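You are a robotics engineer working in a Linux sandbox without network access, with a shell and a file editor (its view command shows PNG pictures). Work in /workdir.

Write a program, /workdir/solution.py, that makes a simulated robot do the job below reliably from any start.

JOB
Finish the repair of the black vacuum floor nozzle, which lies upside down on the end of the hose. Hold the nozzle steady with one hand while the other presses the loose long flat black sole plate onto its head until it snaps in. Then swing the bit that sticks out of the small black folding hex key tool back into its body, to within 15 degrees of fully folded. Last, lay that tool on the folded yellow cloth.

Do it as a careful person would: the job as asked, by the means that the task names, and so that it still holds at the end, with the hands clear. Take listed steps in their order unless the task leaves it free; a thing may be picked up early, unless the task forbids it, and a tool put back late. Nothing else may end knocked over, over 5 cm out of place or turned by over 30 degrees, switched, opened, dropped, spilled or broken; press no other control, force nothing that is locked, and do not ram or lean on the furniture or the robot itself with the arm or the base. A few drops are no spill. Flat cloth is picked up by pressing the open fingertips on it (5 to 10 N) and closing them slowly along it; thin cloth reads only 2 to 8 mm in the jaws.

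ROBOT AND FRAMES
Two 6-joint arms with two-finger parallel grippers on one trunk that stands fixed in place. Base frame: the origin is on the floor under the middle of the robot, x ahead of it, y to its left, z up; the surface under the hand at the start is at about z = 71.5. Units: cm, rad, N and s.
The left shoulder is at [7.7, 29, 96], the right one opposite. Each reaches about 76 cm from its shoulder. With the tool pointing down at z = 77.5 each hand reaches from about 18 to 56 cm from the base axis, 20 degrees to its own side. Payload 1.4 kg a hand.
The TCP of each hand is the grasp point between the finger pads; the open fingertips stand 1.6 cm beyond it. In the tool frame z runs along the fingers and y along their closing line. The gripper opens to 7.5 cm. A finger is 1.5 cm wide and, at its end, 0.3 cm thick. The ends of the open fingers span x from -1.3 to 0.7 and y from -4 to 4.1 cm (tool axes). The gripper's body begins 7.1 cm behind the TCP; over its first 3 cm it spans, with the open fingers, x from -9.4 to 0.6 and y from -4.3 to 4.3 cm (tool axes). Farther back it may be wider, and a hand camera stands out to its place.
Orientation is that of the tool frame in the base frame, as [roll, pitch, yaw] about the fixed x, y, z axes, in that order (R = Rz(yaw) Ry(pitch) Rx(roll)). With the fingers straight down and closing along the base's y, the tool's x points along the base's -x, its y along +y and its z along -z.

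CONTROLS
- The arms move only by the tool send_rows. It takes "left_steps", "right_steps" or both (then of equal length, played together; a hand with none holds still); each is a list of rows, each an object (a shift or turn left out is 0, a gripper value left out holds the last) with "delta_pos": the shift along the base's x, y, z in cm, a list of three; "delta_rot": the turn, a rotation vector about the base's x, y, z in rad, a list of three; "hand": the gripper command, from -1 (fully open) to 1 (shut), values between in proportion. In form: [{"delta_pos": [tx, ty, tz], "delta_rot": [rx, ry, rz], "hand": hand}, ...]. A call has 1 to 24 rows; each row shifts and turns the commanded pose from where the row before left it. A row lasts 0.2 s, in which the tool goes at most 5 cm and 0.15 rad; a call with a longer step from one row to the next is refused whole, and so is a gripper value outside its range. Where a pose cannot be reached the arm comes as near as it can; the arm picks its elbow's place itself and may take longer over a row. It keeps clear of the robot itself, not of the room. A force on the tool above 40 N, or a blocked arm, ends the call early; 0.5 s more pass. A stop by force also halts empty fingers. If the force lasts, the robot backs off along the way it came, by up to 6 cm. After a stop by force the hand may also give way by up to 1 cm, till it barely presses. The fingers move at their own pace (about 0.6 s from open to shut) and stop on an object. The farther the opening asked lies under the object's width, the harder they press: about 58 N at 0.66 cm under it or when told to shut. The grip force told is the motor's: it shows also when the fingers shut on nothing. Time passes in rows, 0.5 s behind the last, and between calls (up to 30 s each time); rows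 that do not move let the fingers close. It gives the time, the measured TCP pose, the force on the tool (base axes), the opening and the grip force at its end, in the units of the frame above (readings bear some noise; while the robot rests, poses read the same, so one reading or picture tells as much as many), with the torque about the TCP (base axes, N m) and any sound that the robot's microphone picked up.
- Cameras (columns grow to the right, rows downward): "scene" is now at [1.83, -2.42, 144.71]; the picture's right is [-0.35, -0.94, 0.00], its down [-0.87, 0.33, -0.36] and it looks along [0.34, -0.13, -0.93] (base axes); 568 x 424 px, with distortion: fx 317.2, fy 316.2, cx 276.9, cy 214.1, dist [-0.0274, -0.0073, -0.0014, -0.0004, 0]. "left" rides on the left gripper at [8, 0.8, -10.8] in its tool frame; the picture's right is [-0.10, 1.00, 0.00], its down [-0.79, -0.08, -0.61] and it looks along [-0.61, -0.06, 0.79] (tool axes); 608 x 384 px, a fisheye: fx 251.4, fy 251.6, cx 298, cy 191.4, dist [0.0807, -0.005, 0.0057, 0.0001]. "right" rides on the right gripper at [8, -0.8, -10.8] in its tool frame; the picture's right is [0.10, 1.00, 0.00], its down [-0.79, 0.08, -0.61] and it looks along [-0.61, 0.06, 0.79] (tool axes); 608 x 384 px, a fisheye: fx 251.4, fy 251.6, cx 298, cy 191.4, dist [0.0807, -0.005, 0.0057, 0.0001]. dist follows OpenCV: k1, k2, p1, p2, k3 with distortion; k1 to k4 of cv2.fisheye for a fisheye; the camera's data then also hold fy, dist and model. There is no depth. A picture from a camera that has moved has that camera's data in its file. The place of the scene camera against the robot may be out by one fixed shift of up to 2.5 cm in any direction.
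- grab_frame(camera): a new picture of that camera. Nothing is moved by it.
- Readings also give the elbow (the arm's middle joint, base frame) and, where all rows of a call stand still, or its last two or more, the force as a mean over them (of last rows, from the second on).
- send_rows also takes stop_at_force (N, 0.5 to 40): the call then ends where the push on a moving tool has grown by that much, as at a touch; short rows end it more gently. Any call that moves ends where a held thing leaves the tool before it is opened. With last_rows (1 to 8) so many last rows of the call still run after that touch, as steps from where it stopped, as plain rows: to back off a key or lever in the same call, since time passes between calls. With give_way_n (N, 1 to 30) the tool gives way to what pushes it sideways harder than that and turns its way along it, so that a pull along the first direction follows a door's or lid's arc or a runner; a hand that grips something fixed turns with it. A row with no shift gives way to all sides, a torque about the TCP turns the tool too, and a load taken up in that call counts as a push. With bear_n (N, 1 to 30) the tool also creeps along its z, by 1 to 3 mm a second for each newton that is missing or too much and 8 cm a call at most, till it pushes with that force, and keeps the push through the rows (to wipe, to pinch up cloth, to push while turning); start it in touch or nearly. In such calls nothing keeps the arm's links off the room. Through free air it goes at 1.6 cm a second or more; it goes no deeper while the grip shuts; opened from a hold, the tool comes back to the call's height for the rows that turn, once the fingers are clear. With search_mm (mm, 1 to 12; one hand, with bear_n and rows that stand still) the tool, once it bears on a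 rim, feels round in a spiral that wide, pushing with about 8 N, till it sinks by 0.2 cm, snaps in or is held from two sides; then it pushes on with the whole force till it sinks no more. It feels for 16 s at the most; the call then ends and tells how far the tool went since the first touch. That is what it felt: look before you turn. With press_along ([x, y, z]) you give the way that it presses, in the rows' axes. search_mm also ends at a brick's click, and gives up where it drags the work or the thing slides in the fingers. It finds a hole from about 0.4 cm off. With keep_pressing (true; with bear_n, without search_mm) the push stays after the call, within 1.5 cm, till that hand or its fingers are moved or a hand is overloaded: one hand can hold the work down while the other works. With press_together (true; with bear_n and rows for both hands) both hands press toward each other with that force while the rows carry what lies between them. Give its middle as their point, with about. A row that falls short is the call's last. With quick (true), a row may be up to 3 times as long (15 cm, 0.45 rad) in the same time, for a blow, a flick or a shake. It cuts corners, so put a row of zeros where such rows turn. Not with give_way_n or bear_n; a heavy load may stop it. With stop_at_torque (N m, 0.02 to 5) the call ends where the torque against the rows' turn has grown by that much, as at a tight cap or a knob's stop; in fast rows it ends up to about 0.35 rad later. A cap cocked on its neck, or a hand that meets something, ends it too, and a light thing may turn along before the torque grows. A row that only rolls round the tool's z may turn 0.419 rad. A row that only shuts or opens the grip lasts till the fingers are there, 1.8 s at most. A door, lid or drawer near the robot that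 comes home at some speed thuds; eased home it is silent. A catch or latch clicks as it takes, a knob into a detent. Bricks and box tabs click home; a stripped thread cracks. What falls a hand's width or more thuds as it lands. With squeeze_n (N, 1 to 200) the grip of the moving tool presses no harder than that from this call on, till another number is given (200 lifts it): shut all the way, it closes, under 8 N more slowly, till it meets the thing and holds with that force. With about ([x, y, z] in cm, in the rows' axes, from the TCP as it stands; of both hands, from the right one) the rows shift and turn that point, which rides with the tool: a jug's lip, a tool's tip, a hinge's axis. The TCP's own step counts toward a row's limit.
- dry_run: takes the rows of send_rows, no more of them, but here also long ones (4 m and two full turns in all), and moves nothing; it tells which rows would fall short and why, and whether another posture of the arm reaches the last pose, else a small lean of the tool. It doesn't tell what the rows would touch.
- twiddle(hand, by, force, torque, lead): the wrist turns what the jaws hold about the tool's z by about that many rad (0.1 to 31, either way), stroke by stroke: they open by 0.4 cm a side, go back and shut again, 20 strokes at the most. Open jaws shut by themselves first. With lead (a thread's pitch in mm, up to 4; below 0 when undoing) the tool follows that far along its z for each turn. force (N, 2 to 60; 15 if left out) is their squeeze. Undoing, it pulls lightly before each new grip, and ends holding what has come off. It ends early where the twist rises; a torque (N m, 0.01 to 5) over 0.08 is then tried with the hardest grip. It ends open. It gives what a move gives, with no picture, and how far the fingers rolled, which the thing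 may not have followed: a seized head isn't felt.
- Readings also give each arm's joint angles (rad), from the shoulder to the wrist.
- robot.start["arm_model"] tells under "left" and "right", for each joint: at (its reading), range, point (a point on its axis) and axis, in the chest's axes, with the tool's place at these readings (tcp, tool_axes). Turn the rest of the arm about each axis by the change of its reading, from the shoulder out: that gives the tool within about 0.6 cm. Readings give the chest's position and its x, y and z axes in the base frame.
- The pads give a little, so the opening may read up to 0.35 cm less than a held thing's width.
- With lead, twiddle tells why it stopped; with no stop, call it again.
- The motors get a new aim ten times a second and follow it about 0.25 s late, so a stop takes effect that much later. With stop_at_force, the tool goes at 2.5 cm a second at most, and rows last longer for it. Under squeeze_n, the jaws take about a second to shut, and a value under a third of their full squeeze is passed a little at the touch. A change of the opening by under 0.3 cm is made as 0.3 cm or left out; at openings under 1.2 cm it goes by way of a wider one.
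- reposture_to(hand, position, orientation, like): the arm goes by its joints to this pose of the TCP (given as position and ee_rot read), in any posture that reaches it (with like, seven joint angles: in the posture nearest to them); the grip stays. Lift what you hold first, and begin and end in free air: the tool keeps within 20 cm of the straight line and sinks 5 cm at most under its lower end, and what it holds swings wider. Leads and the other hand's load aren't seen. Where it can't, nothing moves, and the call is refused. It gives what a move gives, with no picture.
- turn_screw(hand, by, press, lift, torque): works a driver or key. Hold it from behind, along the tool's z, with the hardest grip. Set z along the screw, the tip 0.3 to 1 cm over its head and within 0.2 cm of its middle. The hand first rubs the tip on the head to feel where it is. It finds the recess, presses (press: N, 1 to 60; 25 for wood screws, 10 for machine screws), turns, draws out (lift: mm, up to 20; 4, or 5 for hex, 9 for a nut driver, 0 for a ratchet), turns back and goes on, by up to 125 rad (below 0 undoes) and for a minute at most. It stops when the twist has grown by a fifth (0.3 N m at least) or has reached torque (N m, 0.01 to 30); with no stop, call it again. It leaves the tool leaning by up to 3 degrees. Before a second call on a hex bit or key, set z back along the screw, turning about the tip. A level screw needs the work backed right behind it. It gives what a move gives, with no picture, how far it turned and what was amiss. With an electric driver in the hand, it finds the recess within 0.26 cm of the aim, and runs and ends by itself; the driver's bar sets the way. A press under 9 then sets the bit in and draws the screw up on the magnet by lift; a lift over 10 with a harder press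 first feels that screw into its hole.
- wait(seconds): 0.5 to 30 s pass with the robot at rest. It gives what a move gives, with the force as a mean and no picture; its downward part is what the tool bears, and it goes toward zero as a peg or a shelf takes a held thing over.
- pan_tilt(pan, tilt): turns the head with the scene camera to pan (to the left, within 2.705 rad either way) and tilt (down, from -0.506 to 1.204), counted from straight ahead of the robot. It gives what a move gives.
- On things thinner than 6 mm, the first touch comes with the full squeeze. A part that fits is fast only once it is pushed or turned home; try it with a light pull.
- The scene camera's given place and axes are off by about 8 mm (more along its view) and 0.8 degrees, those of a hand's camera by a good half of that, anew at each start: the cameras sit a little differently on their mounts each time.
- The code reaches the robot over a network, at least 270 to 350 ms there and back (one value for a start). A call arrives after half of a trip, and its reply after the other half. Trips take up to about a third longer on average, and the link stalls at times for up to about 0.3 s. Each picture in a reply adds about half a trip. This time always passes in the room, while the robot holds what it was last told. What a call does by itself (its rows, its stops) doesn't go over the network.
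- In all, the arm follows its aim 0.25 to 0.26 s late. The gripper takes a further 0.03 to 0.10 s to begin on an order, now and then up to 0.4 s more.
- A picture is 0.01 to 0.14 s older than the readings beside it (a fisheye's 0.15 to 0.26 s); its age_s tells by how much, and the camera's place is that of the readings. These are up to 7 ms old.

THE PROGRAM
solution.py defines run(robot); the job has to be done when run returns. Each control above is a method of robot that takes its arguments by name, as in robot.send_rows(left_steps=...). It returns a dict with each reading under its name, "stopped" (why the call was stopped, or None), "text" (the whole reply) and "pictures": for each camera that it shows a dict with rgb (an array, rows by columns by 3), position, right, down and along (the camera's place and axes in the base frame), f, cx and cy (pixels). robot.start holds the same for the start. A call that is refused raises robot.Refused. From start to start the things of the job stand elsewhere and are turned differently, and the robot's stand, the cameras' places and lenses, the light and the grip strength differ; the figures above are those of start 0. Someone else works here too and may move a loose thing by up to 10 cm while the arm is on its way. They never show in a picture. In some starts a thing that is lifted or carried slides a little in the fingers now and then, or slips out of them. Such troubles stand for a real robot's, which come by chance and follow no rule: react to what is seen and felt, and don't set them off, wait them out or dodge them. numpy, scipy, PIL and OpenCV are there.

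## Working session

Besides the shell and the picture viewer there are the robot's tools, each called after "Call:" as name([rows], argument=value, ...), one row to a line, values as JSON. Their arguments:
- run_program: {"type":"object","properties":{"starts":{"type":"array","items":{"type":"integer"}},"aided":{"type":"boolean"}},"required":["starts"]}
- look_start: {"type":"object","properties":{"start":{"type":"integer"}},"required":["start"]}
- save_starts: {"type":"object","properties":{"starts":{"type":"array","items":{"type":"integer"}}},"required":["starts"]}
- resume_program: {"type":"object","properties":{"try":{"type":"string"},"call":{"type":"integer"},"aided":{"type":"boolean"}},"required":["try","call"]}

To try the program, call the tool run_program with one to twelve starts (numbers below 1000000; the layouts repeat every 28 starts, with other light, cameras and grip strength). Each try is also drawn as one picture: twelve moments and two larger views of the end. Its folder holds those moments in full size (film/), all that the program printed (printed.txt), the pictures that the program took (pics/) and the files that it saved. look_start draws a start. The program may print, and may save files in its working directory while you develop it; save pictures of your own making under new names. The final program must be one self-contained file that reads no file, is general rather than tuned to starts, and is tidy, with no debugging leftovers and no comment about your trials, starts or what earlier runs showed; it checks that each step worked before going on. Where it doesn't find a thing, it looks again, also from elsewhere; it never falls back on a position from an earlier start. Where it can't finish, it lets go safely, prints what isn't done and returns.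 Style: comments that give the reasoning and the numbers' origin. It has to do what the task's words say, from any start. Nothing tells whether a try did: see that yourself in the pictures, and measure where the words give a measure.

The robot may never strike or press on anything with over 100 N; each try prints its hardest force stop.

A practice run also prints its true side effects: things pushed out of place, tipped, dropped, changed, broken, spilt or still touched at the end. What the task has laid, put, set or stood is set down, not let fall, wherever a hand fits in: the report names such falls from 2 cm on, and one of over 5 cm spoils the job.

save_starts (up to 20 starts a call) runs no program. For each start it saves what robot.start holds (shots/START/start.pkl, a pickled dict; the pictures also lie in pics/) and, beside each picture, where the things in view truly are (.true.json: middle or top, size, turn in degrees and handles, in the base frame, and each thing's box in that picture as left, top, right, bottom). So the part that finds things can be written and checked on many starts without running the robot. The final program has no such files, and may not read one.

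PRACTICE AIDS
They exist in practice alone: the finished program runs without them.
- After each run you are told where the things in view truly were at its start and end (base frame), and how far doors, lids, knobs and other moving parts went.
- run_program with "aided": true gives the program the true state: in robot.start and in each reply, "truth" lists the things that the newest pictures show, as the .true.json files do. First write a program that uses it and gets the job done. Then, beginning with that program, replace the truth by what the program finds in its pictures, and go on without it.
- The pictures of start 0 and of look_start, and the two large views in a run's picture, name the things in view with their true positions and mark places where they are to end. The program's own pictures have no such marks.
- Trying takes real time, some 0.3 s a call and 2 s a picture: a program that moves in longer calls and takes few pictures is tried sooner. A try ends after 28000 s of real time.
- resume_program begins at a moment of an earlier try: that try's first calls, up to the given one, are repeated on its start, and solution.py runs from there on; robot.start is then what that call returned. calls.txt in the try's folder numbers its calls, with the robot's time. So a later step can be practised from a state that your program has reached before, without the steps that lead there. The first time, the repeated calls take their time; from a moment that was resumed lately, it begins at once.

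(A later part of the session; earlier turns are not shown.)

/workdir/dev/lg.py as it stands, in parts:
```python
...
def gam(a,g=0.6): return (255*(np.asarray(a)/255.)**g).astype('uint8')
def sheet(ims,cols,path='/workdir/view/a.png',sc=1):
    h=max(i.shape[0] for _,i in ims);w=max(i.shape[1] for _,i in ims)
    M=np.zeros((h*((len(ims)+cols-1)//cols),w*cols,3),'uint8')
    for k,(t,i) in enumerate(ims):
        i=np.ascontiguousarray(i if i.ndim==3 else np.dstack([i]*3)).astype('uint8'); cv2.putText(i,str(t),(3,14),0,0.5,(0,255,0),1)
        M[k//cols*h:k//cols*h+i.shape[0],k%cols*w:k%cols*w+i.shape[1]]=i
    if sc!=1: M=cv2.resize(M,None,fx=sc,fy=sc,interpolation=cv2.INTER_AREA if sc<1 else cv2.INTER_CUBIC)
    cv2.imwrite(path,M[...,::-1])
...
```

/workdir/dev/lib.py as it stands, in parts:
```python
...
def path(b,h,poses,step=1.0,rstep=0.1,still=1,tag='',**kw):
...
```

Call:
run_program(starts=[71001,71002,71003,71004,71005,71006,71007,71008,71009,71010])

```text
start 71001: the program ran to its end; ended at 361 s after 233 calls; force stops 0; side effects: none; picture: runs/066_start71001/film.png
truly, at the start (base frame, cm): vacuum floor nozzle middle [45.2, -5.0, 73.5], turned 105.0 degrees; nozzle head middle [53.7, -0.6, 72.8], turned to 0.0 degrees (shut -14.0, open 14.0); folding hex key tool middle [52.7, -24.1, 72.6], turned -108.0 degrees; folded cleaning cloth middle [39.6, -31.1, 72.5], turned -135.0 degrees; vacuum hose handle middle [30.8, -16.5, 73.4], turned 105.0 degrees; plastic chip middle [15.2, -29.7, 71.6], turned -165.0 degrees; six millimetre hex key middle [50.5, -24.1, 72.7], turned to 0.0 degrees (shut 0.0, open 180.0); five millimetre hex key middle [50.8, -23.2, 72.7], turned to 0.0 degrees (shut 0.0, open 180.0); steel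 parts dish middle [44.2, -47.7, 72.3], turned -131.0 degrees; near nozzle wheel middle [46.4, -0.2, 74.4], turned to 0.0 degrees (shut 0.0, open 360.0); far nozzle wheel middle [51.4, -7.5, 74.4], turned to 0.0 degrees (shut 0.0, open 360.0); nozzle sole plate middle [63.0, 7.8, 72.0], turned -135.0 degrees
truly, at the end (base frame, cm): vacuum floor nozzle middle [45.1, -4.6, 73.5], turned 105.0 degrees; nozzle head middle [53.6, -0.2, 72.8], turned to -0.0 degrees (shut -14.0, open 14.0); folding hex key tool middle [39.5, -31.0, 74.6], turned -90.0 degrees; folded cleaning cloth middle [39.6, -31.1, 72.5], turned -135.0 degrees; six millimetre hex key middle [37.4, -31.5, 74.7], turned to 0.1 degrees (shut 0.0, open 180.0); five millimetre hex key middle [37.4, -30.6, 74.7], turned to 0.1 degrees (shut 0.0, open 180.0); four millimetre hex key middle [37.4, -30.0, 74.7], turned to 0.1 degrees (shut 0.0, open 180.0); steel parts dish middle [44.2, -47.7, 72.3], turned -131.0 degrees; vacuum hose handle middle [30.8, -16.2, 73.4], turned 106.0 degrees; plastic chip middle [29.4, -8.3, 71.6], turned -165.0 degrees
truly, parts that move: nozzle head turns from -14 (shut) to 14 (open) degrees: 0 at the start, 0 to 0.1 on the way, -0 at the end; six millimetre hex key turns from 0 (shut) to 180 (open) degrees: 0 at the start, 0 to 0.1 on the way, 0.1 at the end; five millimetre hex key turns from 0 (shut) to 180 (open) degrees: 0 at the start, 0 to 0.1 on the way, 0.1 at the end; near nozzle wheel turns from 0 (shut) to 360 (open) degrees: 0 at the start, 0 to 0 on the way, 0 at the end; far nozzle wheel turns from 0 (shut) to 360 (open) degrees: 0 at the start, 0 to 0 on the way, 0 at the end; fold-out cross-head bit turns from 0 (shut) to 180 (open) degrees: 178 at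 the start, 11.5 to 180 on the way, 11.6 at the end; four millimetre hex key turns from 0 (shut) to 180 (open) degrees: 0 at the start, 0 to 0.1 on the way, 0.1 at the end; fan speed knob turns from 0 (shut) to 100 (open) degrees: 0 at the start, 0 to 0 on the way, 0 at the end
Done: the sole plate is snapped in, and the folded tool lies on the cloth.

start 71002: the program ran to its end; ended at 290 s after 189 calls; force stops 0; side effects: none; picture: runs/066_start71002/film.png
truly, at the start (base frame, cm): vacuum floor nozzle middle [41.7, -1.5, 73.5], turned 105.0 degrees; nozzle head middle [50.2, 2.9, 72.8], turned to 0.0 degrees (shut -14.0, open 14.0); fold-out cross-head bit middle [53.1, -14.3, 72.5], turned to 178.0 degrees (shut 0.0, open 180.0); folding hex key tool middle [50.6, -18.9, 72.6], turned -26.0 degrees; folded cleaning cloth middle [36.1, -27.6, 72.5], turned -135.0 degrees; vacuum hose handle middle [27.3, -13.0, 73.4], turned 105.0 degrees; six millimetre hex key middle [50.3, -21.1, 72.7], turned to 0.0 degrees (shut 0.0, open 180.0); far nozzle wheel middle [47.9, -4.0, 74.4], turned to 0.0 degrees (shut 0.0, open 360.0); near nozzle wheel middle [42.9, 3.4, 74.4], turned to 0.0 degrees (shut 0.0, open 360.0); steel parts dish middle [40.7, -44.2, 72.3], turned -131.0 degrees; black hand vacuum plug middle [67.5, -32.2, 73.4], turned 110.0 degrees; nozzle sole plate middle [59.5, 11.4, 72.0], turned -135.0 degrees
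truly, at the end (base frame, cm): vacuum floor nozzle middle [41.7, -1.3, 73.5], turned 105.0 degrees; nozzle head middle [50.2, 3.1, 72.8], turned to -0.0 degrees (shut -14.0, open 14.0); fold-out cross-head bit middle [36.7, -27.4, 74.3], turned to 12.9 degrees (shut 0.0, open 180.0); folding hex key tool middle [35.3, -27.4, 74.6], turned -84.0 degrees; folded cleaning cloth middle [36.1, -27.2, 72.5], turned -135.0 degrees; six millimetre hex key middle [33.2, -28.2, 74.7], turned to 0.1 degrees (shut 0.0, open 180.0); five millimetre hex key middle [33.1, -27.3, 74.7], turned to 0.1 degrees (shut 0.0, open 180.0); four millimetre hex key middle [33.1, -26.7, 74.7], turned to 0.1 degrees (shut 0.0, open 180.0); three millimetre hex key middle [37.5, -28.1, 74.7], turned to 0.1 degrees (shut 0.0, open 180.0); steel parts dish middle [40.7, -44.2, 72.3], turned -131.0 degrees; vacuum hose handle middle [27.3, -12.9, 73.4], turned 105.0 degrees
truly, parts that move: nozzle head turns from -14 (shut) to 14 (open) degrees: 0 at the start, 0 to 0.1 on the way, -0 at the end; fold-out cross-head bit turns from 0 (shut) to 180 (open) degrees: 178 at the start, 12.8 to 180 on the way, 12.9 at the end; six millimetre hex key turns from 0 (shut) to 180 (open) degrees: 0 at the start, 0 to 0.1 on the way, 0.1 at the end; far nozzle wheel turns from 0 (shut) to 360 (open) degrees: 0 at the start, 0 to 0 on the way, 0 at the end; near nozzle wheel turns from 0 (shut) to 360 (open) degrees: 0 at the start, 0 to 0 on the way, 0 at the end; five millimetre hex key turns from 0 (shut) to 180 (open) degrees: 0 at the start, 0 to 0.1 on the way, 0.1 at the end; three millimetre hex key turns from 0 (shut) to 180 (open) degrees: 0 at the start, 0 to 0.1 on the way, 0.1 at the end; two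 millimetre hex key turns from 0 (shut) to 180 (open) degrees: 0 at the start, 0 to 0.1 on the way, 0.1 at the end
Done: the sole plate is snapped in, and the folded tool lies on the cloth.

start 71003: the program ran to its end; ended at 449 s after 280 calls; force stops 0; side effects: none; picture: runs/066_start71003/film.png
truly, at the start (base frame, cm): vacuum floor nozzle middle [45.2, -5.0, 73.5], turned 105.0 degrees; nozzle head middle [53.7, -0.6, 72.8], turned to 0.0 degrees (shut -14.0, open 14.0); folding hex key tool middle [59.2, -18.7, 72.6], turned -56.0 degrees; folded cleaning cloth middle [39.6, -31.1, 72.5], turned -135.0 degrees; near nozzle wheel middle [46.4, -0.2, 74.4], turned to 0.0 degrees (shut 0.0, open 360.0); vacuum hose handle middle [30.8, -16.5, 73.4], turned 105.0 degrees; far nozzle wheel middle [51.4, -7.5, 74.4], turned to 0.0 degrees (shut 0.0, open 360.0); plastic chip middle [15.2, -29.7, 71.6], turned -165.0 degrees; nozzle sole plate middle [63.0, 7.8, 72.0], turned -135.0 degrees; steel parts dish middle [44.2, -47.7, 72.3], turned -131.0 degrees
truly, at the end (base frame, cm): vacuum floor nozzle middle [45.0, -4.4, 73.5], turned 106.0 degrees; nozzle head middle [53.4, 0.2, 72.8], turned to -0.0 degrees (shut -14.0, open 14.0); fold-out cross-head bit middle [39.6, -31.5, 74.3], turned to 12.4 degrees (shut 0.0, open 180.0); folding hex key tool middle [38.2, -31.5, 74.6], turned -81.0 degrees; folded cleaning cloth middle [39.6, -31.1, 72.5], turned -135.0 degrees; six millimetre hex key middle [36.2, -32.4, 74.7], turned to 0.1 degrees (shut 0.0, open 180.0); five millimetre hex key middle [36.1, -31.5, 74.7], turned to 0.1 degrees (shut 0.0, open 180.0); four millimetre hex key middle [36.0, -30.9, 74.7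], turned to 0.1 degrees (shut 0.0, open 180.0); steel parts dish middle [44.2, -47.7, 72.3], turned -131.0 degrees; vacuum hose handle middle [30.7, -16.1, 73.4], turned 106.0 degrees
truly, parts that move: nozzle head turns from -14 (shut) to 14 (open) degrees: 0 at the start, -0.1 to 0.2 on the way, -0 at the end; near nozzle wheel turns from 0 (shut) to 360 (open) degrees: 0 at the start, 0 to 0 on the way, 0 at the end; far nozzle wheel turns from 0 (shut) to 360 (open) degrees: 0 at the start, 0 to 0 on the way, 0 at the end; fold-out cross-head bit turns from 0 (shut) to 180 (open) degrees: 178 at the start, 12.3 to 180 on the way, 12.4 at the end; six millimetre hex key turns from 0 (shut) to 180 (open) degrees: 0 at the start, 0 to 0.1 on the way, 0.1 at the end; four millimetre hex key turns from 0 (shut) to 180 (open) degrees: 0 at the start, 0 to 0.1 on the way, 0.1 at the end; five millimetre hex key turns from 0 (shut) to 180 (open) degrees: 0 at the start, 0 to 0.1 on the way, 0.1 at the end; three millimetre hex key turns from 0 (shut) to 180 (open) degrees: 0 at the start, 0 to 0.1 on the way, 0.1 at the end
snapping the sole plate in: stopped in row 2 (left hand): the held thing left the tool; the commanded pose is now the measured one
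folding the bit: stopped in row 5 (right hand): the held thing left the tool; the commanded pose is now the measured one
laying the tool on the cloth: the right hand does not see the hex key tool near [ 38. -32.  75.]
Done: the sole plate is snapped in, and the folded tool lies on the cloth.

start 71004: the program ran to its end; ended at 354 s after 236 calls; force stops 0; side effects: none; picture: runs/066_start71004/film.png
truly, at the start (base frame, cm): vacuum floor nozzle middle [48.8, -1.5, 73.5], turned 105.0 degrees; nozzle head middle [57.2, 2.9, 72.8], turned to 0.0 degrees (shut -14.0, open 14.0); fold-out cross-head bit middle [58.6, -14.4, 72.5], turned to 178.0 degrees (shut 0.0, open 180.0); folding hex key tool middle [57.8, -19.6, 72.6], turned -7.0 degrees; folded cleaning cloth middle [43.1, -27.6, 72.5], turned -135.0 degrees; vacuum hose handle middle [34.3, -13.0, 73.4], turned 105.0 degrees; six millimetre hex key middle [58.1, -21.7, 72.7], turned to 0.0 degrees (shut 0.0, open 180.0); steel parts dish middle [47.7, -44.2, 72.3], turned -131.0 degrees; far nozzle wheel middle [54.9, -4.0, 74.4], turned to 0.0 degrees (shut 0.0, open 360.0); near nozzle wheel middle [49.9, 3.4, 74.4], turned to 0.0 degrees (shut 0.0, open 360.0)
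truly, at the end (base frame, cm): vacuum floor nozzle middle [49.0, -1.3, 73.5], turned 103.0 degrees; nozzle head middle [57.6, 2.8, 72.8], turned to -0.0 degrees (shut -14.0, open 14.0); fold-out cross-head bit middle [42.0, -27.0, 74.4], turned to 9.2 degrees (shut 0.0, open 180.0); folding hex key tool middle [43.3, -26.9, 74.6], turned 102.0 degrees; folded cleaning cloth middle [43.1, -27.4, 72.5], turned -135.0 degrees; three millimetre hex key middle [41.1, -26.4, 74.7], turned to 0.3 degrees (shut 0.0, open 180.0); steel parts dish middle [47.7, -44.2, 72.3], turned -131.0 degrees; vacuum hose handle middle [34.4, -12.6, 73.4], turned 105.0 degrees
truly, parts that move: nozzle head turns from -14 (shut) to 14 (open) degrees: 0 at the start, 0 to 0.2 on the way, -0 at the end; fold-out cross-head bit turns from 0 (shut) to 180 (open) degrees: 178 at the start, 9.1 to 178.7 on the way, 9.2 at the end; six millimetre hex key turns from 0 (shut) to 180 (open) degrees: 0 at the start, 0 to 0.1 on the way, 0.1 at the end; far nozzle wheel turns from 0 (shut) to 360 (open) degrees: 0 at the start, 0 to 0 on the way, 0 at the end; near nozzle wheel turns from 0 (shut) to 360 (open) degrees: 0 at the start, 0 to 0 on the way, 0 at the end; two millimetre hex key turns from 0 (shut) to 180 (open) degrees: 0 at the start, 0 to 0.1 on the way, 0.1 at the end; three millimetre hex key turns from 0 (shut) to 180 (open) degrees: 0 at the start, 0 to 0.3 on the way, 0.3 at the end; four millimetre hex key turns from 0 (shut) to 180 (open) degrees: 0 at the start, 0 to 0.1 on the way, 0.1 at the end
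Done: the sole plate is snapped in, and the folded tool lies on the cloth.

start 71005: the program ran to its end; ended at 367 s after 237 calls; force stops 0; side effects: none; picture: runs/066_start71005/film.png
truly, at the start (base frame, cm): vacuum floor nozzle middle [48.8, -1.5, 73.5], turned 105.0 degrees; nozzle head middle [57.2, 2.9, 72.8], turned to 0.0 degrees (shut -14.0, open 14.0); fold-out cross-head bit middle [56.9, -22.7, 72.5], turned to 178.0 degrees (shut 0.0, open 180.0); folding hex key tool middle [60.9, -19.2, 72.6], turned 134.0 degrees; folded cleaning cloth middle [43.1, -27.6, 72.5], turned -135.0 degrees; vacuum hose handle middle [34.3, -13.0, 73.4], turned 105.0 degrees; near nozzle wheel middle [49.9, 3.4, 74.4], turned to 0.0 degrees (shut 0.0, open 360.0); far nozzle wheel middle [54.9, -4.0, 74.4], turned to 0.0 degrees (shut 0.0, open 360.0); nozzle sole plate middle [66.5, 11.4, 72.0], turned -135.0 degrees; steel parts dish middle [47.7, -44.2, 72.3], turned -131.0 degrees
truly, at the end (base frame, cm): vacuum floor nozzle middle [48.8, -1.3, 73.5], turned 105.0 degrees; nozzle head middle [57.3, 3.0, 72.8], turned to -0.0 degrees (shut -14.0, open 14.0); fold-out cross-head bit middle [41.3, -27.9, 74.3], turned to 12.8 degrees (shut 0.0, open 180.0); folding hex key tool middle [42.7, -28.1, 74.6], turned 89.0 degrees; folded cleaning cloth middle [43.1, -27.6, 72.5], turned -135.0 degrees; three millimetre hex key middle [40.6, -27.1, 74.7], turned to 0.2 degrees (shut 0.0, open 180.0); six millimetre hex key middle [44.8, -27.5, 74.7], turned to 0.2 degrees (shut 0.0, open 180.0); steel parts dish middle [47.7, -44.2, 72.3], turned -131.0 degrees; vacuum hose handle middle [34.4, -12.9, 73.4], turned 105.0 degrees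; plastic chip middle [33.0, -4.8, 71.6], turned -165.0 degrees
truly, parts that move: nozzle head turns from -14 (shut) to 14 (open) degrees: 0 at the start, 0 to 0 on the way, -0 at the end; fold-out cross-head bit turns from 0 (shut) to 180 (open) degrees: 178 at the start, 12.7 to 178.7 on the way, 12.8 at the end; near nozzle wheel turns from 0 (shut) to 360 (open) degrees: 0 at the start, 0 to 0 on the way, 0 at the end; far nozzle wheel turns from 0 (shut) to 360 (open) degrees: 0 at the start, 0 to 0 on the way, 0 at the end; two millimetre hex key turns from 0 (shut) to 180 (open) degrees: 0 at the start, 0 to 0.2 on the way, 0.2 at the end; six millimetre hex key turns from 0 (shut) to 180 (open) degrees: 0 at the start, 0 to 0.2 on the way, 0.2 at the end; three millimetre hex key turns from 0 (shut) to 180 (open) degrees: 0 at the start, 0 to 0.2 on the way, 0.2 at the end; five millimetre hex key turns from 0 (shut) to 180 (open) degrees: 0 at the start, 0 to 0.2 on the way, 0.2 at the end
Done: the sole plate is snapped in, and the folded tool lies on the cloth.

start 71006: the program ran to its end; ended at 324 s after 211 calls; force stops 0; side effects: none; picture: runs/066_start71006/film.png
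truly, at the start (base frame, cm): vacuum floor nozzle middle [41.7, -1.5, 73.5], turned 105.0 degrees; nozzle head middle [50.2, 2.9, 72.8], turned to 0.0 degrees (shut -14.0, open 14.0); folding hex key tool middle [54.4, -18.5, 72.6], turned -105.0 degrees; folded cleaning cloth middle [36.1, -27.6, 72.5], turned -135.0 degrees; vacuum hose handle middle [27.3, -13.0, 73.4], turned 105.0 degrees; six millimetre hex key middle [52.2, -18.5, 72.7], turned to 0.0 degrees (shut 0.0, open 180.0); steel parts dish middle [40.7, -44.2, 72.3], turned -131.0 degrees; far nozzle wheel middle [47.9, -4.0, 74.4], turned to 0.0 degrees (shut 0.0, open 360.0); near nozzle wheel middle [42.9, 3.4, 74.4], turned to 0.0 degrees (shut 0.0, open 360.0); black hand vacuum plug middle [67.5, -32.2, 73.4], turned 110.0 degrees
truly, at the end (base frame, cm): vacuum floor nozzle middle [41.7, -1.3, 73.5], turned 105.0 degrees; nozzle head middle [50.2, 3.1, 72.8], turned to -0.0 degrees (shut -14.0, open 14.0); fold-out cross-head bit middle [34.4, -26.6, 74.3], turned to 12.7 degrees (shut 0.0, open 180.0); folding hex key tool middle [35.8, -26.5, 74.6], turned 100.0 degrees; folded cleaning cloth middle [36.1, -27.6, 72.5], turned -135.0 degrees; two millimetre hex key middle [33.9, -27.8, 74.7], turned to 0.1 degrees (shut 0.0, open 180.0); three millimetre hex key middle [33.5, -25.9, 74.7], turned to 0.1 degrees (shut 0.0, open 180.0); steel parts dish middle [40.7, -44.2, 72.3], turned -131.0 degrees; five millimetre hex key middle [37.9, -26.5, 74.7], turned to 0.1 degrees (shut 0.0, open 180.0); six millimetre hex key middle [37.7, -25.6, 74.7], turned to 0.1 degrees (shut 0.0, open 180.0); vacuum hose handle middle [27.3, -12.8, 73.4], turned 105.0 degrees
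truly, parts that move: nozzle head turns from -14 (shut) to 14 (open) degrees: 0 at the start, 0 to 0 on the way, -0 at the end; six millimetre hex key turns from 0 (shut) to 180 (open) degrees: 0 at the start, 0 to 0.1 on the way, 0.1 at the end; far nozzle wheel turns from 0 (shut) to 360 (open) degrees: 0 at the start, 0 to 0 on the way, 0 at the end; near nozzle wheel turns from 0 (shut) to 360 (open) degrees: 0 at the start, 0 to 0 on the way, 0 at the end; five millimetre hex key turns from 0 (shut) to 180 (open) degrees: 0 at the start, 0 to 0.1 on the way, 0.1 at the end; fan speed knob turns from 0 (shut) to 100 (open) degrees: 0 at the start, 0 to 0 on the way, 0 at the end; fold-out cross-head bit turns from 0 (shut) to 180 (open) degrees: 178 at the start, 12.6 to 178.8 on the way, 12.7 at the end; four millimetre hex key turns from 0 (shut) to 180 (open) degrees: 0 at the start, 0 to 0.1 on the way, 0.1 at the end
laying the tool on the cloth: the hex key tool has slid in the fingers
Done: the sole plate is snapped in, and the folded tool lies on the cloth.

start 71007: the program ran to its end; ended at 319 s after 201 calls; force stops 0; side effects: none; picture: runs/066_start71007/film.png
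truly, at the start (base frame, cm): vacuum floor nozzle middle [45.2, 2.1, 73.5], turned 105.0 degrees; nozzle head middle [53.7, 6.5, 72.8], turned to 0.0 degrees (shut -14.0, open 14.0); folding hex key tool middle [55.0, -11.9, 72.6], turned -49.0 degrees; folded cleaning cloth middle [39.6, -24.0, 72.5], turned -135.0 degrees; vacuum hose handle middle [30.8, -9.4, 73.4], turned 105.0 degrees; far nozzle wheel middle [51.4, -0.5, 74.4], turned to 0.0 degrees (shut 0.0, open 360.0); near nozzle wheel middle [46.4, 6.9, 74.4], turned to 0.0 degrees (shut 0.0, open 360.0); steel parts dish middle [44.2, -40.7, 72.3], turned -131.0 degrees
truly, at the end (base frame, cm): vacuum floor nozzle middle [45.2, 2.4, 73.5], turned 104.0 degrees; nozzle head middle [53.8, 6.6, 72.8], turned to -0.0 degrees (shut -14.0, open 14.0); fold-out cross-head bit middle [41.3, -23.9, 74.3], turned to 12.0 degrees (shut 0.0, open 180.0); folding hex key tool middle [39.9, -24.1, 74.6], turned -73.0 degrees; folded cleaning cloth middle [39.6, -24.0, 72.5], turned -135.0 degrees; six millimetre hex key middle [38.1, -25.3, 74.7], turned to 0.1 degrees (shut 0.0, open 180.0); five millimetre hex key middle [37.8, -24.4, 74.7], turned to 0.1 degrees (shut 0.0, open 180.0); steel parts dish middle [44.2, -40.7, 72.3], turned -131.0 degrees; four millimetre hex key middle [37.6, -23.8, 74.7], turned to 0.1 degrees (shut 0.0, open 180.0); vacuum hose handle middle [30.8, -9.1, 73.4], turned 106.0 degrees
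truly, parts that move: nozzle head turns from -14 (shut) to 14 (open) degrees: 0 at the start, 0 to 0 on the way, -0 at the end; far nozzle wheel turns from 0 (shut) to 360 (open) degrees: 0 at the start, 0 to 0 on the way, 0 at the end; near nozzle wheel turns from 0 (shut) to 360 (open) degrees: 0 at the start, 0 to 0 on the way, 0 at the end; fold-out cross-head bit turns from 0 (shut) to 180 (open) degrees: 178 at the start, 11.9 to 180 on the way, 12 at the end; six millimetre hex key turns from 0 (shut) to 180 (open) degrees: 0 at the start, 0 to 0.1 on the way, 0.1 at the end; five millimetre hex key turns from 0 (shut) to 180 (open) degrees: 0 at the start, 0 to 0.1 on the way, 0.1 at the end; fan speed knob turns from 0 (shut) to 100 (open) degrees: 0 at the start, 0 to 0 on the way, 0 at the end; four millimetre hex key turns from 0 (shut) to 180 (open) degrees: 0 at the start, 0 to 0.1 on the way, 0.1 at the end
Done: the sole plate is snapped in, and the folded tool lies on the cloth.

start 71008: the program ran to its end; ended at 460 s after 308 calls; force stops 0; side effects: none; picture: runs/066_start71008/film.png
truly, at the start (base frame, cm): vacuum floor nozzle middle [35.5, -1.5, 73.5], turned 150.0 degrees; nozzle head middle [38.4, 7.6, 72.8], turned to 0.0 degrees (shut -14.0, open 14.0); fold-out cross-head bit middle [53.7, -2.4, 72.5], turned to 178.0 degrees (shut 0.0, open 180.0); folding hex key tool middle [55.8, -7.2, 72.6], turned 26.0 degrees; folded cleaning cloth middle [50.0, -24.0, 72.5], turned -90.0 degrees; nozzle sole plate middle [39.0, 20.1, 72.0], turned -90.0 degrees; hand vacuum dust cup middle [50.4, 25.8, 76.8], turned -95.0 degrees; near nozzle wheel middle [32.9, 2.7, 74.4], turned to 0.0 degrees (shut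 0.0, open 360.0); clear-handled screwdriver middle [46.8, 31.1, 72.0], turned -99.0 degrees; hand vacuum switch middle [58.9, 25.0, 86.4], turned to -11.0 degrees (shut -11.0, open 11.0); far nozzle wheel middle [41.7, 1.0, 74.4], turned to 0.0 degrees (shut 0.0, open 360.0); vacuum hose handle middle [33.4, -19.9, 73.4], turned 150.0 degrees; fan speed knob middle [53.0, 39.4, 97.5], turned to 0.0 degrees (shut 0.0, open 100.0); plastic chip middle [26.7, -15.1, 71.6], turned -120.0 degrees; silver hand vacuum middle [66.7, 24.3, 79.7], turned -95.0 degrees; fan front grille middle [54.5, 45.2, 87.0], turned -91.0 degrees
truly, at the end (base frame, cm): vacuum floor nozzle middle [35.4, -1.4, 73.5], turned 151.0 degrees; nozzle head middle [38.1, 7.7, 72.8], turned to -0.0 degrees (shut -14.0, open 14.0); fold-out cross-head bit middle [50.4, -23.9, 74.3], turned to 12.4 degrees (shut 0.0, open 180.0); folding hex key tool middle [49.0, -24.1, 74.6], turned -72.0 degrees; folded cleaning cloth middle [50.0, -24.0, 72.5], turned -90.0 degrees; fan speed knob middle [53.0, 39.4, 97.5], turned to 0.0 degrees (shut 0.0, open 100.0); fan front grille middle [54.5, 45.2, 87.0], turned -91.0 degrees; black dusting brush attachment middle [43.2, 49.9, 73.4], turned -86.0 degrees; clear-handled screwdriver middle [46.8, 31.1, 72.0], turned -99.0 degrees; black-handled paint brush middle [46.0, 43.7, 72.1], turned -89.0 degrees; vacuum hose handle middle [33.4, -19.8, 73.4], turned 150.0 degrees; fan rotor middle [58.7, 45.2, 87.0], turned to -0.0 degrees (shut 0.0, open 360.0); six millimetre hex key middle [47.2, -25.3, 74.7], turned to 0.2 degrees (shut 0.0, open 180.0); five millimetre hex key middle [46.9, -24.5, 74.7], turned to 0.2 degrees (shut 0.0, open 180.0); four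 millimetre hex key middle [46.7, -23.9, 74.7], turned to 0.2 degrees (shut 0.0, open 180.0); yellow desk fan middle [60.2, 45.1, 86.2], turned -91.0 degrees
truly, parts that move: nozzle head turns from -14 (shut) to 14 (open) degrees: 0 at the start, 0 to 0.5 on the way, -0 at the end; fold-out cross-head bit turns from 0 (shut) to 180 (open) degrees: 178 at the start, 12.2 to 180 on the way, 12.4 at the end; near nozzle wheel turns from 0 (shut) to 360 (open) degrees: 0 at the start, 0 to 0.1 on the way, 0.1 at the end; hand vacuum switch turns from -11 (shut) to 11 (open) degrees: -11 at the start, -11 to -11 on the way, -11 at the end; far nozzle wheel turns from 0 (shut) to 360 (open) degrees: 0 at the start, 0 to 0.1 on the way, 0.1 at the end; fan speed knob turns from 0 (shut) to 100 (open) degrees: 0 at the start, 0 to 0 on the way, 0 at the end; fan rotor turns from 0 (shut) to 360 (open) degrees: -0 at the start, -0 to -0 on the way, -0 at the end; dust cup release button slides from 0 (shut) to 3 (open) mm: -0 at the start, -0 to -0 on the way, -0 at the end
Done: the sole plate is snapped in, and the folded tool lies on the cloth.

start 71009: the program ran to its end; ended at 486 s after 317 calls; force stops 0; side effects: none; picture: runs/066_start71009/film.png
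truly, at the start (base frame, cm): vacuum floor nozzle middle [45.2, 2.1, 73.5], turned 105.0 degrees; nozzle head middle [53.7, 6.5, 72.8], turned to 0.0 degrees (shut -14.0, open 14.0); fold-out cross-head bit middle [54.2, -8.6, 72.5], turned to 178.0 degrees (shut 0.0, open 180.0); folding hex key tool middle [57.2, -12.9, 72.6], turned 37.0 degrees; folded cleaning cloth middle [39.6, -24.0, 72.5], turned -135.0 degrees; vacuum hose handle middle [30.8, -9.4, 73.4], turned 105.0 degrees; near nozzle wheel middle [46.4, 6.9, 74.4], turned to 0.0 degrees (shut 0.0, open 360.0); plastic chip middle [15.2, -22.7, 71.6], turned -165.0 degrees; far nozzle wheel middle [51.4, -0.5, 74.4], turned to 0.0 degrees (shut 0.0, open 360.0); steel parts dish middle [44.2, -40.7, 72.3], turned -131.0 degrees; nozzle sole plate middle [63.0, 14.9, 72.0], turned -135.0 degrees; black hand vacuum plug middle [71.1, -28.6, 73.4], turned 110.0 degrees
truly, at the end (base frame, cm): vacuum floor nozzle middle [45.2, 2.4, 73.5], turned 105.0 degrees; nozzle head middle [53.6, 6.8, 72.8], turned to -0.0 degrees (shut -14.0, open 14.0); fold-out cross-head bit middle [40.7, -24.3, 74.3], turned to 12.9 degrees (shut 0.0, open 180.0); folding hex key tool middle [39.3, -24.3, 74.6], turned -79.0 degrees; folded cleaning cloth middle [39.7, -24.4, 72.5], turned -135.0 degrees; six millimetre hex key middle [37.3, -25.3, 74.7], turned to 0.2 degrees (shut 0.0, open 180.0); five millimetre hex key middle [37.1, -24.4, 74.7], turned to 0.2 degrees (shut 0.0, open 180.0); steel parts dish middle [44.2, -40.7, 72.3], turned -131.0 degrees; four millimetre hex key middle [37.0, -23.8, 74.7], turned to 0.2 degrees (shut 0.0, open 180.0); three millimetre hex key middle [41.5, -24.9, 74.7], turned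 to 0.2 degrees (shut 0.0, open 180.0); plastic chip middle [15.2, -22.7, 71.6], turned -165.0 degrees; vacuum hose handle middle [30.8, -9.2, 73.4], turned 105.0 degrees; near nozzle wheel middle [46.3, 7.2, 74.4], turned to 0.0 degrees (shut 0.0, open 360.0)
truly, parts that move: nozzle head turns from -14 (shut) to 14 (open) degrees: 0 at the start, -0.1 to 0.3 on the way, -0 at the end; fold-out cross-head bit turns from 0 (shut) to 180 (open) degrees: 178 at the start, 12.8 to 180 on the way, 12.9 at the end; near nozzle wheel turns from 0 (shut) to 360 (open) degrees: 0 at the start, 0 to 0 on the way, 0 at the end; far nozzle wheel turns from 0 (shut) to 360 (open) degrees: 0 at the start, 0 to 0 on the way, 0 at the end; two millimetre hex key turns from 0 (shut) to 180 (open) degrees: 0 at the start, 0 to 0.2 on the way, 0.2 at the end; three millimetre hex key turns from 0 (shut) to 180 (open) degrees: 0 at the start, 0 to 0.2 on the way, 0.2 at the end; four millimetre hex key turns from 0 (shut) to 180 (open) degrees: 0 at the start, 0 to 0.2 on the way, 0.2 at the end; five millimetre hex key turns from 0 (shut) to 180 (open) degrees: 0 at the start, 0 to 0.2 on the way, 0.2 at the end
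snapping the sole plate in: stopped in row 2 (left hand): the held thing left the tool; the commanded pose is now the measured one
Done: the sole plate is snapped in, and the folded tool lies on the cloth.

start 71010: the program ran to its end; ended at 490 s after 316 calls; force stops 0; side effects: none; picture: runs/066_start71010/film.png
truly, at the start (base frame, cm): vacuum floor nozzle middle [48.8, -1.5, 73.5], turned 105.0 degrees; nozzle head middle [57.2, 2.9, 72.8], turned to 0.0 degrees (shut -14.0, open 14.0); folding hex key tool middle [61.7, -16.6, 72.6], turned -175.0 degrees; folded cleaning cloth middle [43.1, -27.6, 72.5], turned -135.0 degrees; near nozzle wheel middle [49.9, 3.4, 74.4], turned to 0.0 degrees (shut 0.0, open 360.0); vacuum hose handle middle [34.3, -13.0, 73.4], turned 105.0 degrees; far nozzle wheel middle [54.9, -4.0, 74.4], turned to 0.0 degrees (shut 0.0, open 360.0); nozzle sole plate middle [66.5, 11.4, 72.0], turned -135.0 degrees; steel parts dish middle [47.7, -44.2, 72.3], turned -131.0 degrees
truly, at the end (base frame, cm): vacuum floor nozzle middle [48.9, -1.5, 73.5], turned 106.0 degrees; nozzle head middle [57.3, 3.0, 72.8], turned to -0.0 degrees (shut -14.0, open 14.0); folding hex key tool middle [42.3, -27.9, 74.6], turned -88.0 degrees; folded cleaning cloth middle [43.1, -27.6, 72.5], turned -135.0 degrees; six millimetre hex key middle [40.2, -28.6, 74.7], turned to 0.2 degrees (shut 0.0, open 180.0); five millimetre hex key middle [40.1, -27.7, 74.7], turned to 0.2 degrees (shut 0.0, open 180.0); four millimetre hex key middle [40.1, -27.0, 74.7], turned to 0.2 degrees (shut 0.0, open 180.0); steel parts dish middle [47.7, -44.2, 72.3], turned -131.0 degrees; vacuum hose handle middle [34.5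, -13.0, 73.4], turned 105.0 degrees; plastic chip middle [33.0, -4.8, 71.6], turned -165.0 degrees
truly, parts that move: nozzle head turns from -14 (shut) to 14 (open) degrees: 0 at the start, 0 to 0 on the way, -0 at the end; near nozzle wheel turns from 0 (shut) to 360 (open) degrees: 0 at the start, 0 to 0 on the way, 0 at the end; far nozzle wheel turns from 0 (shut) to 360 (open) degrees: 0 at the start, 0 to 0 on the way, 0 at the end; fold-out cross-head bit turns from 0 (shut) to 180 (open) degrees: 178 at the start, 12.8 to 178.5 on the way, 12.9 at the end; six millimetre hex key turns from 0 (shut) to 180 (open) degrees: 0 at the start, 0 to 0.2 on the way, 0.2 at the end; five millimetre hex key turns from 0 (shut) to 180 (open) degrees: 0 at the start, 0 to 0.2 on the way, 0.2 at the end; four millimetre hex key turns from 0 (shut) to 180 (open) degrees: 0 at the start, 0 to 0.2 on the way, 0.2 at the end; two millimetre hex key turns from 0 (shut) to 180 (open) degrees: 0 at the start, 0 to 0.2 on the way, 0.2 at the end
folding the bit: stopped in row 6 (right hand): the held thing left the tool; the commanded pose is now the measured one
Done: the sole plate is snapped in, and the folded tool lies on the cloth.
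```

```bash
cd /workdir; ls runs/066_start71003 runs/066_start71003/film; ls runs/066_start71003/pics | tail -8; head -5 runs/066_start71003/calls.txt | cut -c1-250; grep -ci "snap\|pop\|thud" runs/066_start710*/calls.txt
```

```text
runs/066_start71003:
calls.txt
film
film.png
pics
printed.txt
solution.py

runs/066_start71003/film:
00_0s.png
01_34s.png
02_51s.png
03_83s.png
04_114s.png
05_142s.png
06_200s.png
07_236s.png
08_313s.png
09_390s.png
10_421s.png
11_449s.png
306_right.json
306_right.png
310_scene.json
310_scene.png
312_scene.json
312_scene.png
316_right.json
316_right.png
1 0.9 s reposture_to
2 5.2 s send_rows
3 6.2 s reposture_to
4 8.4 s send_rows
5 9.7 s send_rows
runs/066_start71001/calls.txt:0
runs/066_start71002/calls.txt:0
runs/066_start71003/calls.txt:0
runs/066_start71004/calls.txt:0
runs/066_start71005/calls.txt:0
runs/066_start71006/calls.txt:0
runs/066_start71007/calls.txt:0
runs/066_start71008/calls.txt:0
runs/066_start71009/calls.txt:0
runs/066_start71010/calls.txt:0
```

View /workdir/runs/066_start71003/film.png

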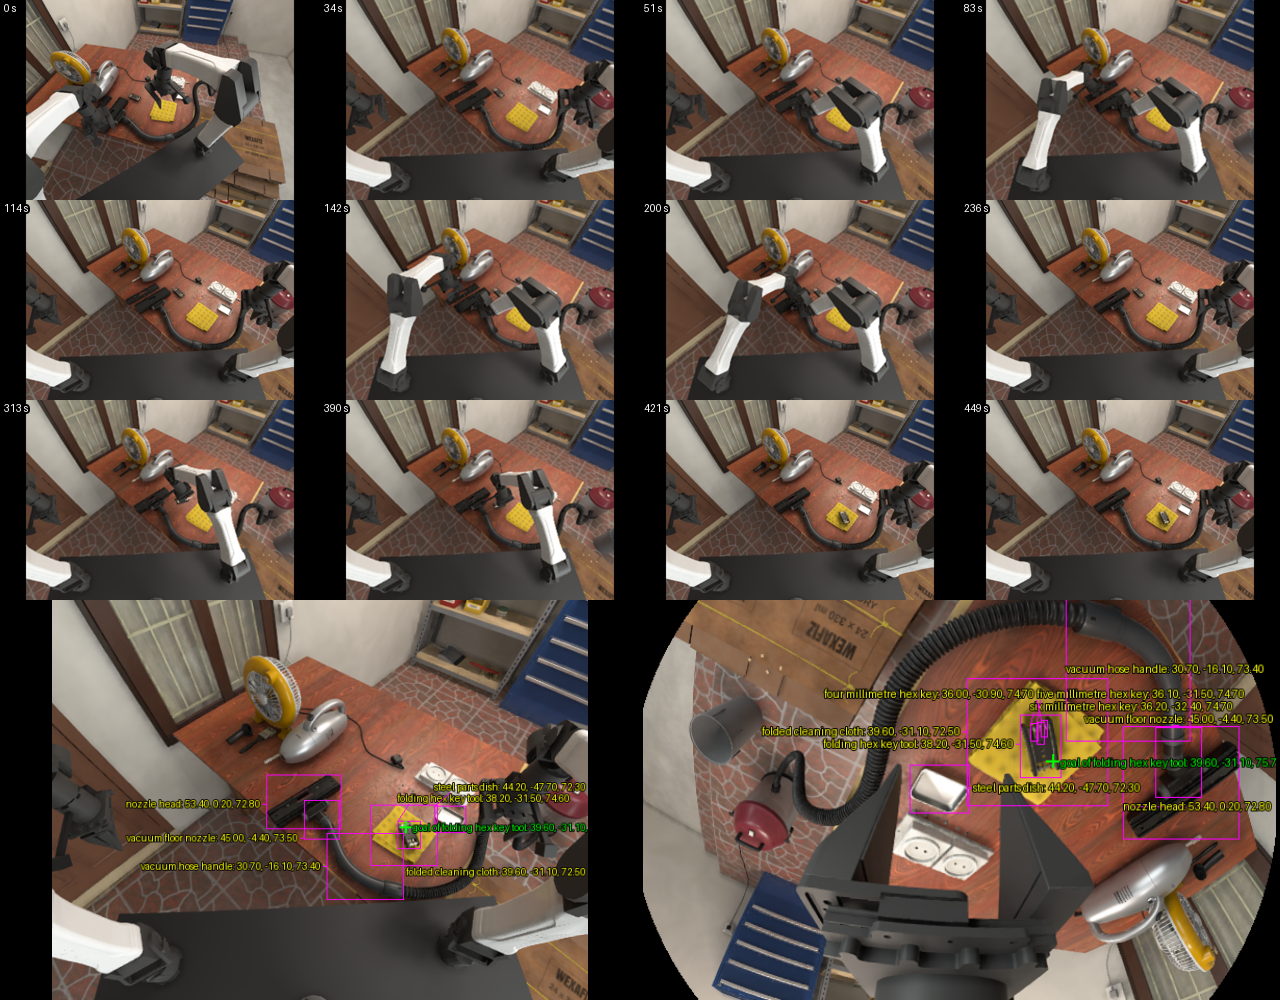

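```bash
cd /workdir; cat > dev/ends.py <<'E'
"""python3 dev/ends.py NNN : last scene picture cropped about nozzle and cloth, and last left-hand picture"""
import sys,glob,json,cv2,numpy as np
sys.path.insert(0,'/workdir')
tiles=[]
for d in sorted(glob.glob(f'/workdir/runs/{sys.argv[1]}_start*')):
    f=sorted(glob.glob(d+'/film/*.png'))[-1]; im=cv2.imread(f)
    hsv=cv2.cvtColor(im,cv2.COLOR_BGR2HSV); m=((hsv[...,0]>20)&(hsv[...,0]<35)&(hsv[...,1]>130)&(hsv[...,2]>90)).astype(np.uint8)
    m[:im.shape[0]//3]=0
    n,l,st,c=cv2.connectedComponentsWithStats(m); k=1+st[1:,4].argmax(); x,y=c[k].astype(int)
    x0,y0=max(x-185,0),max(y-85,0); crop=im[y0:y0+130,x0:x0+240]
    crop=cv2.resize(crop,(480,260),interpolation=cv2.INTER_CUBIC); crop=(255*(crop/255)**0.65).astype(np.uint8)
    cv2.putText(crop,d.split('start')[1],(5,20),0,0.6,(255,255,255),2); tiles.append(crop)
while len(tiles)%3: tiles.append(tiles[0]*0)
cv2.imwrite('/workdir/view/a.png',np.vstack([np.hstack(tiles[i:i+3]) for i in range(0,len(tiles),3)]))
E
python3 dev/ends.py 066
```

```text
(no output)
```

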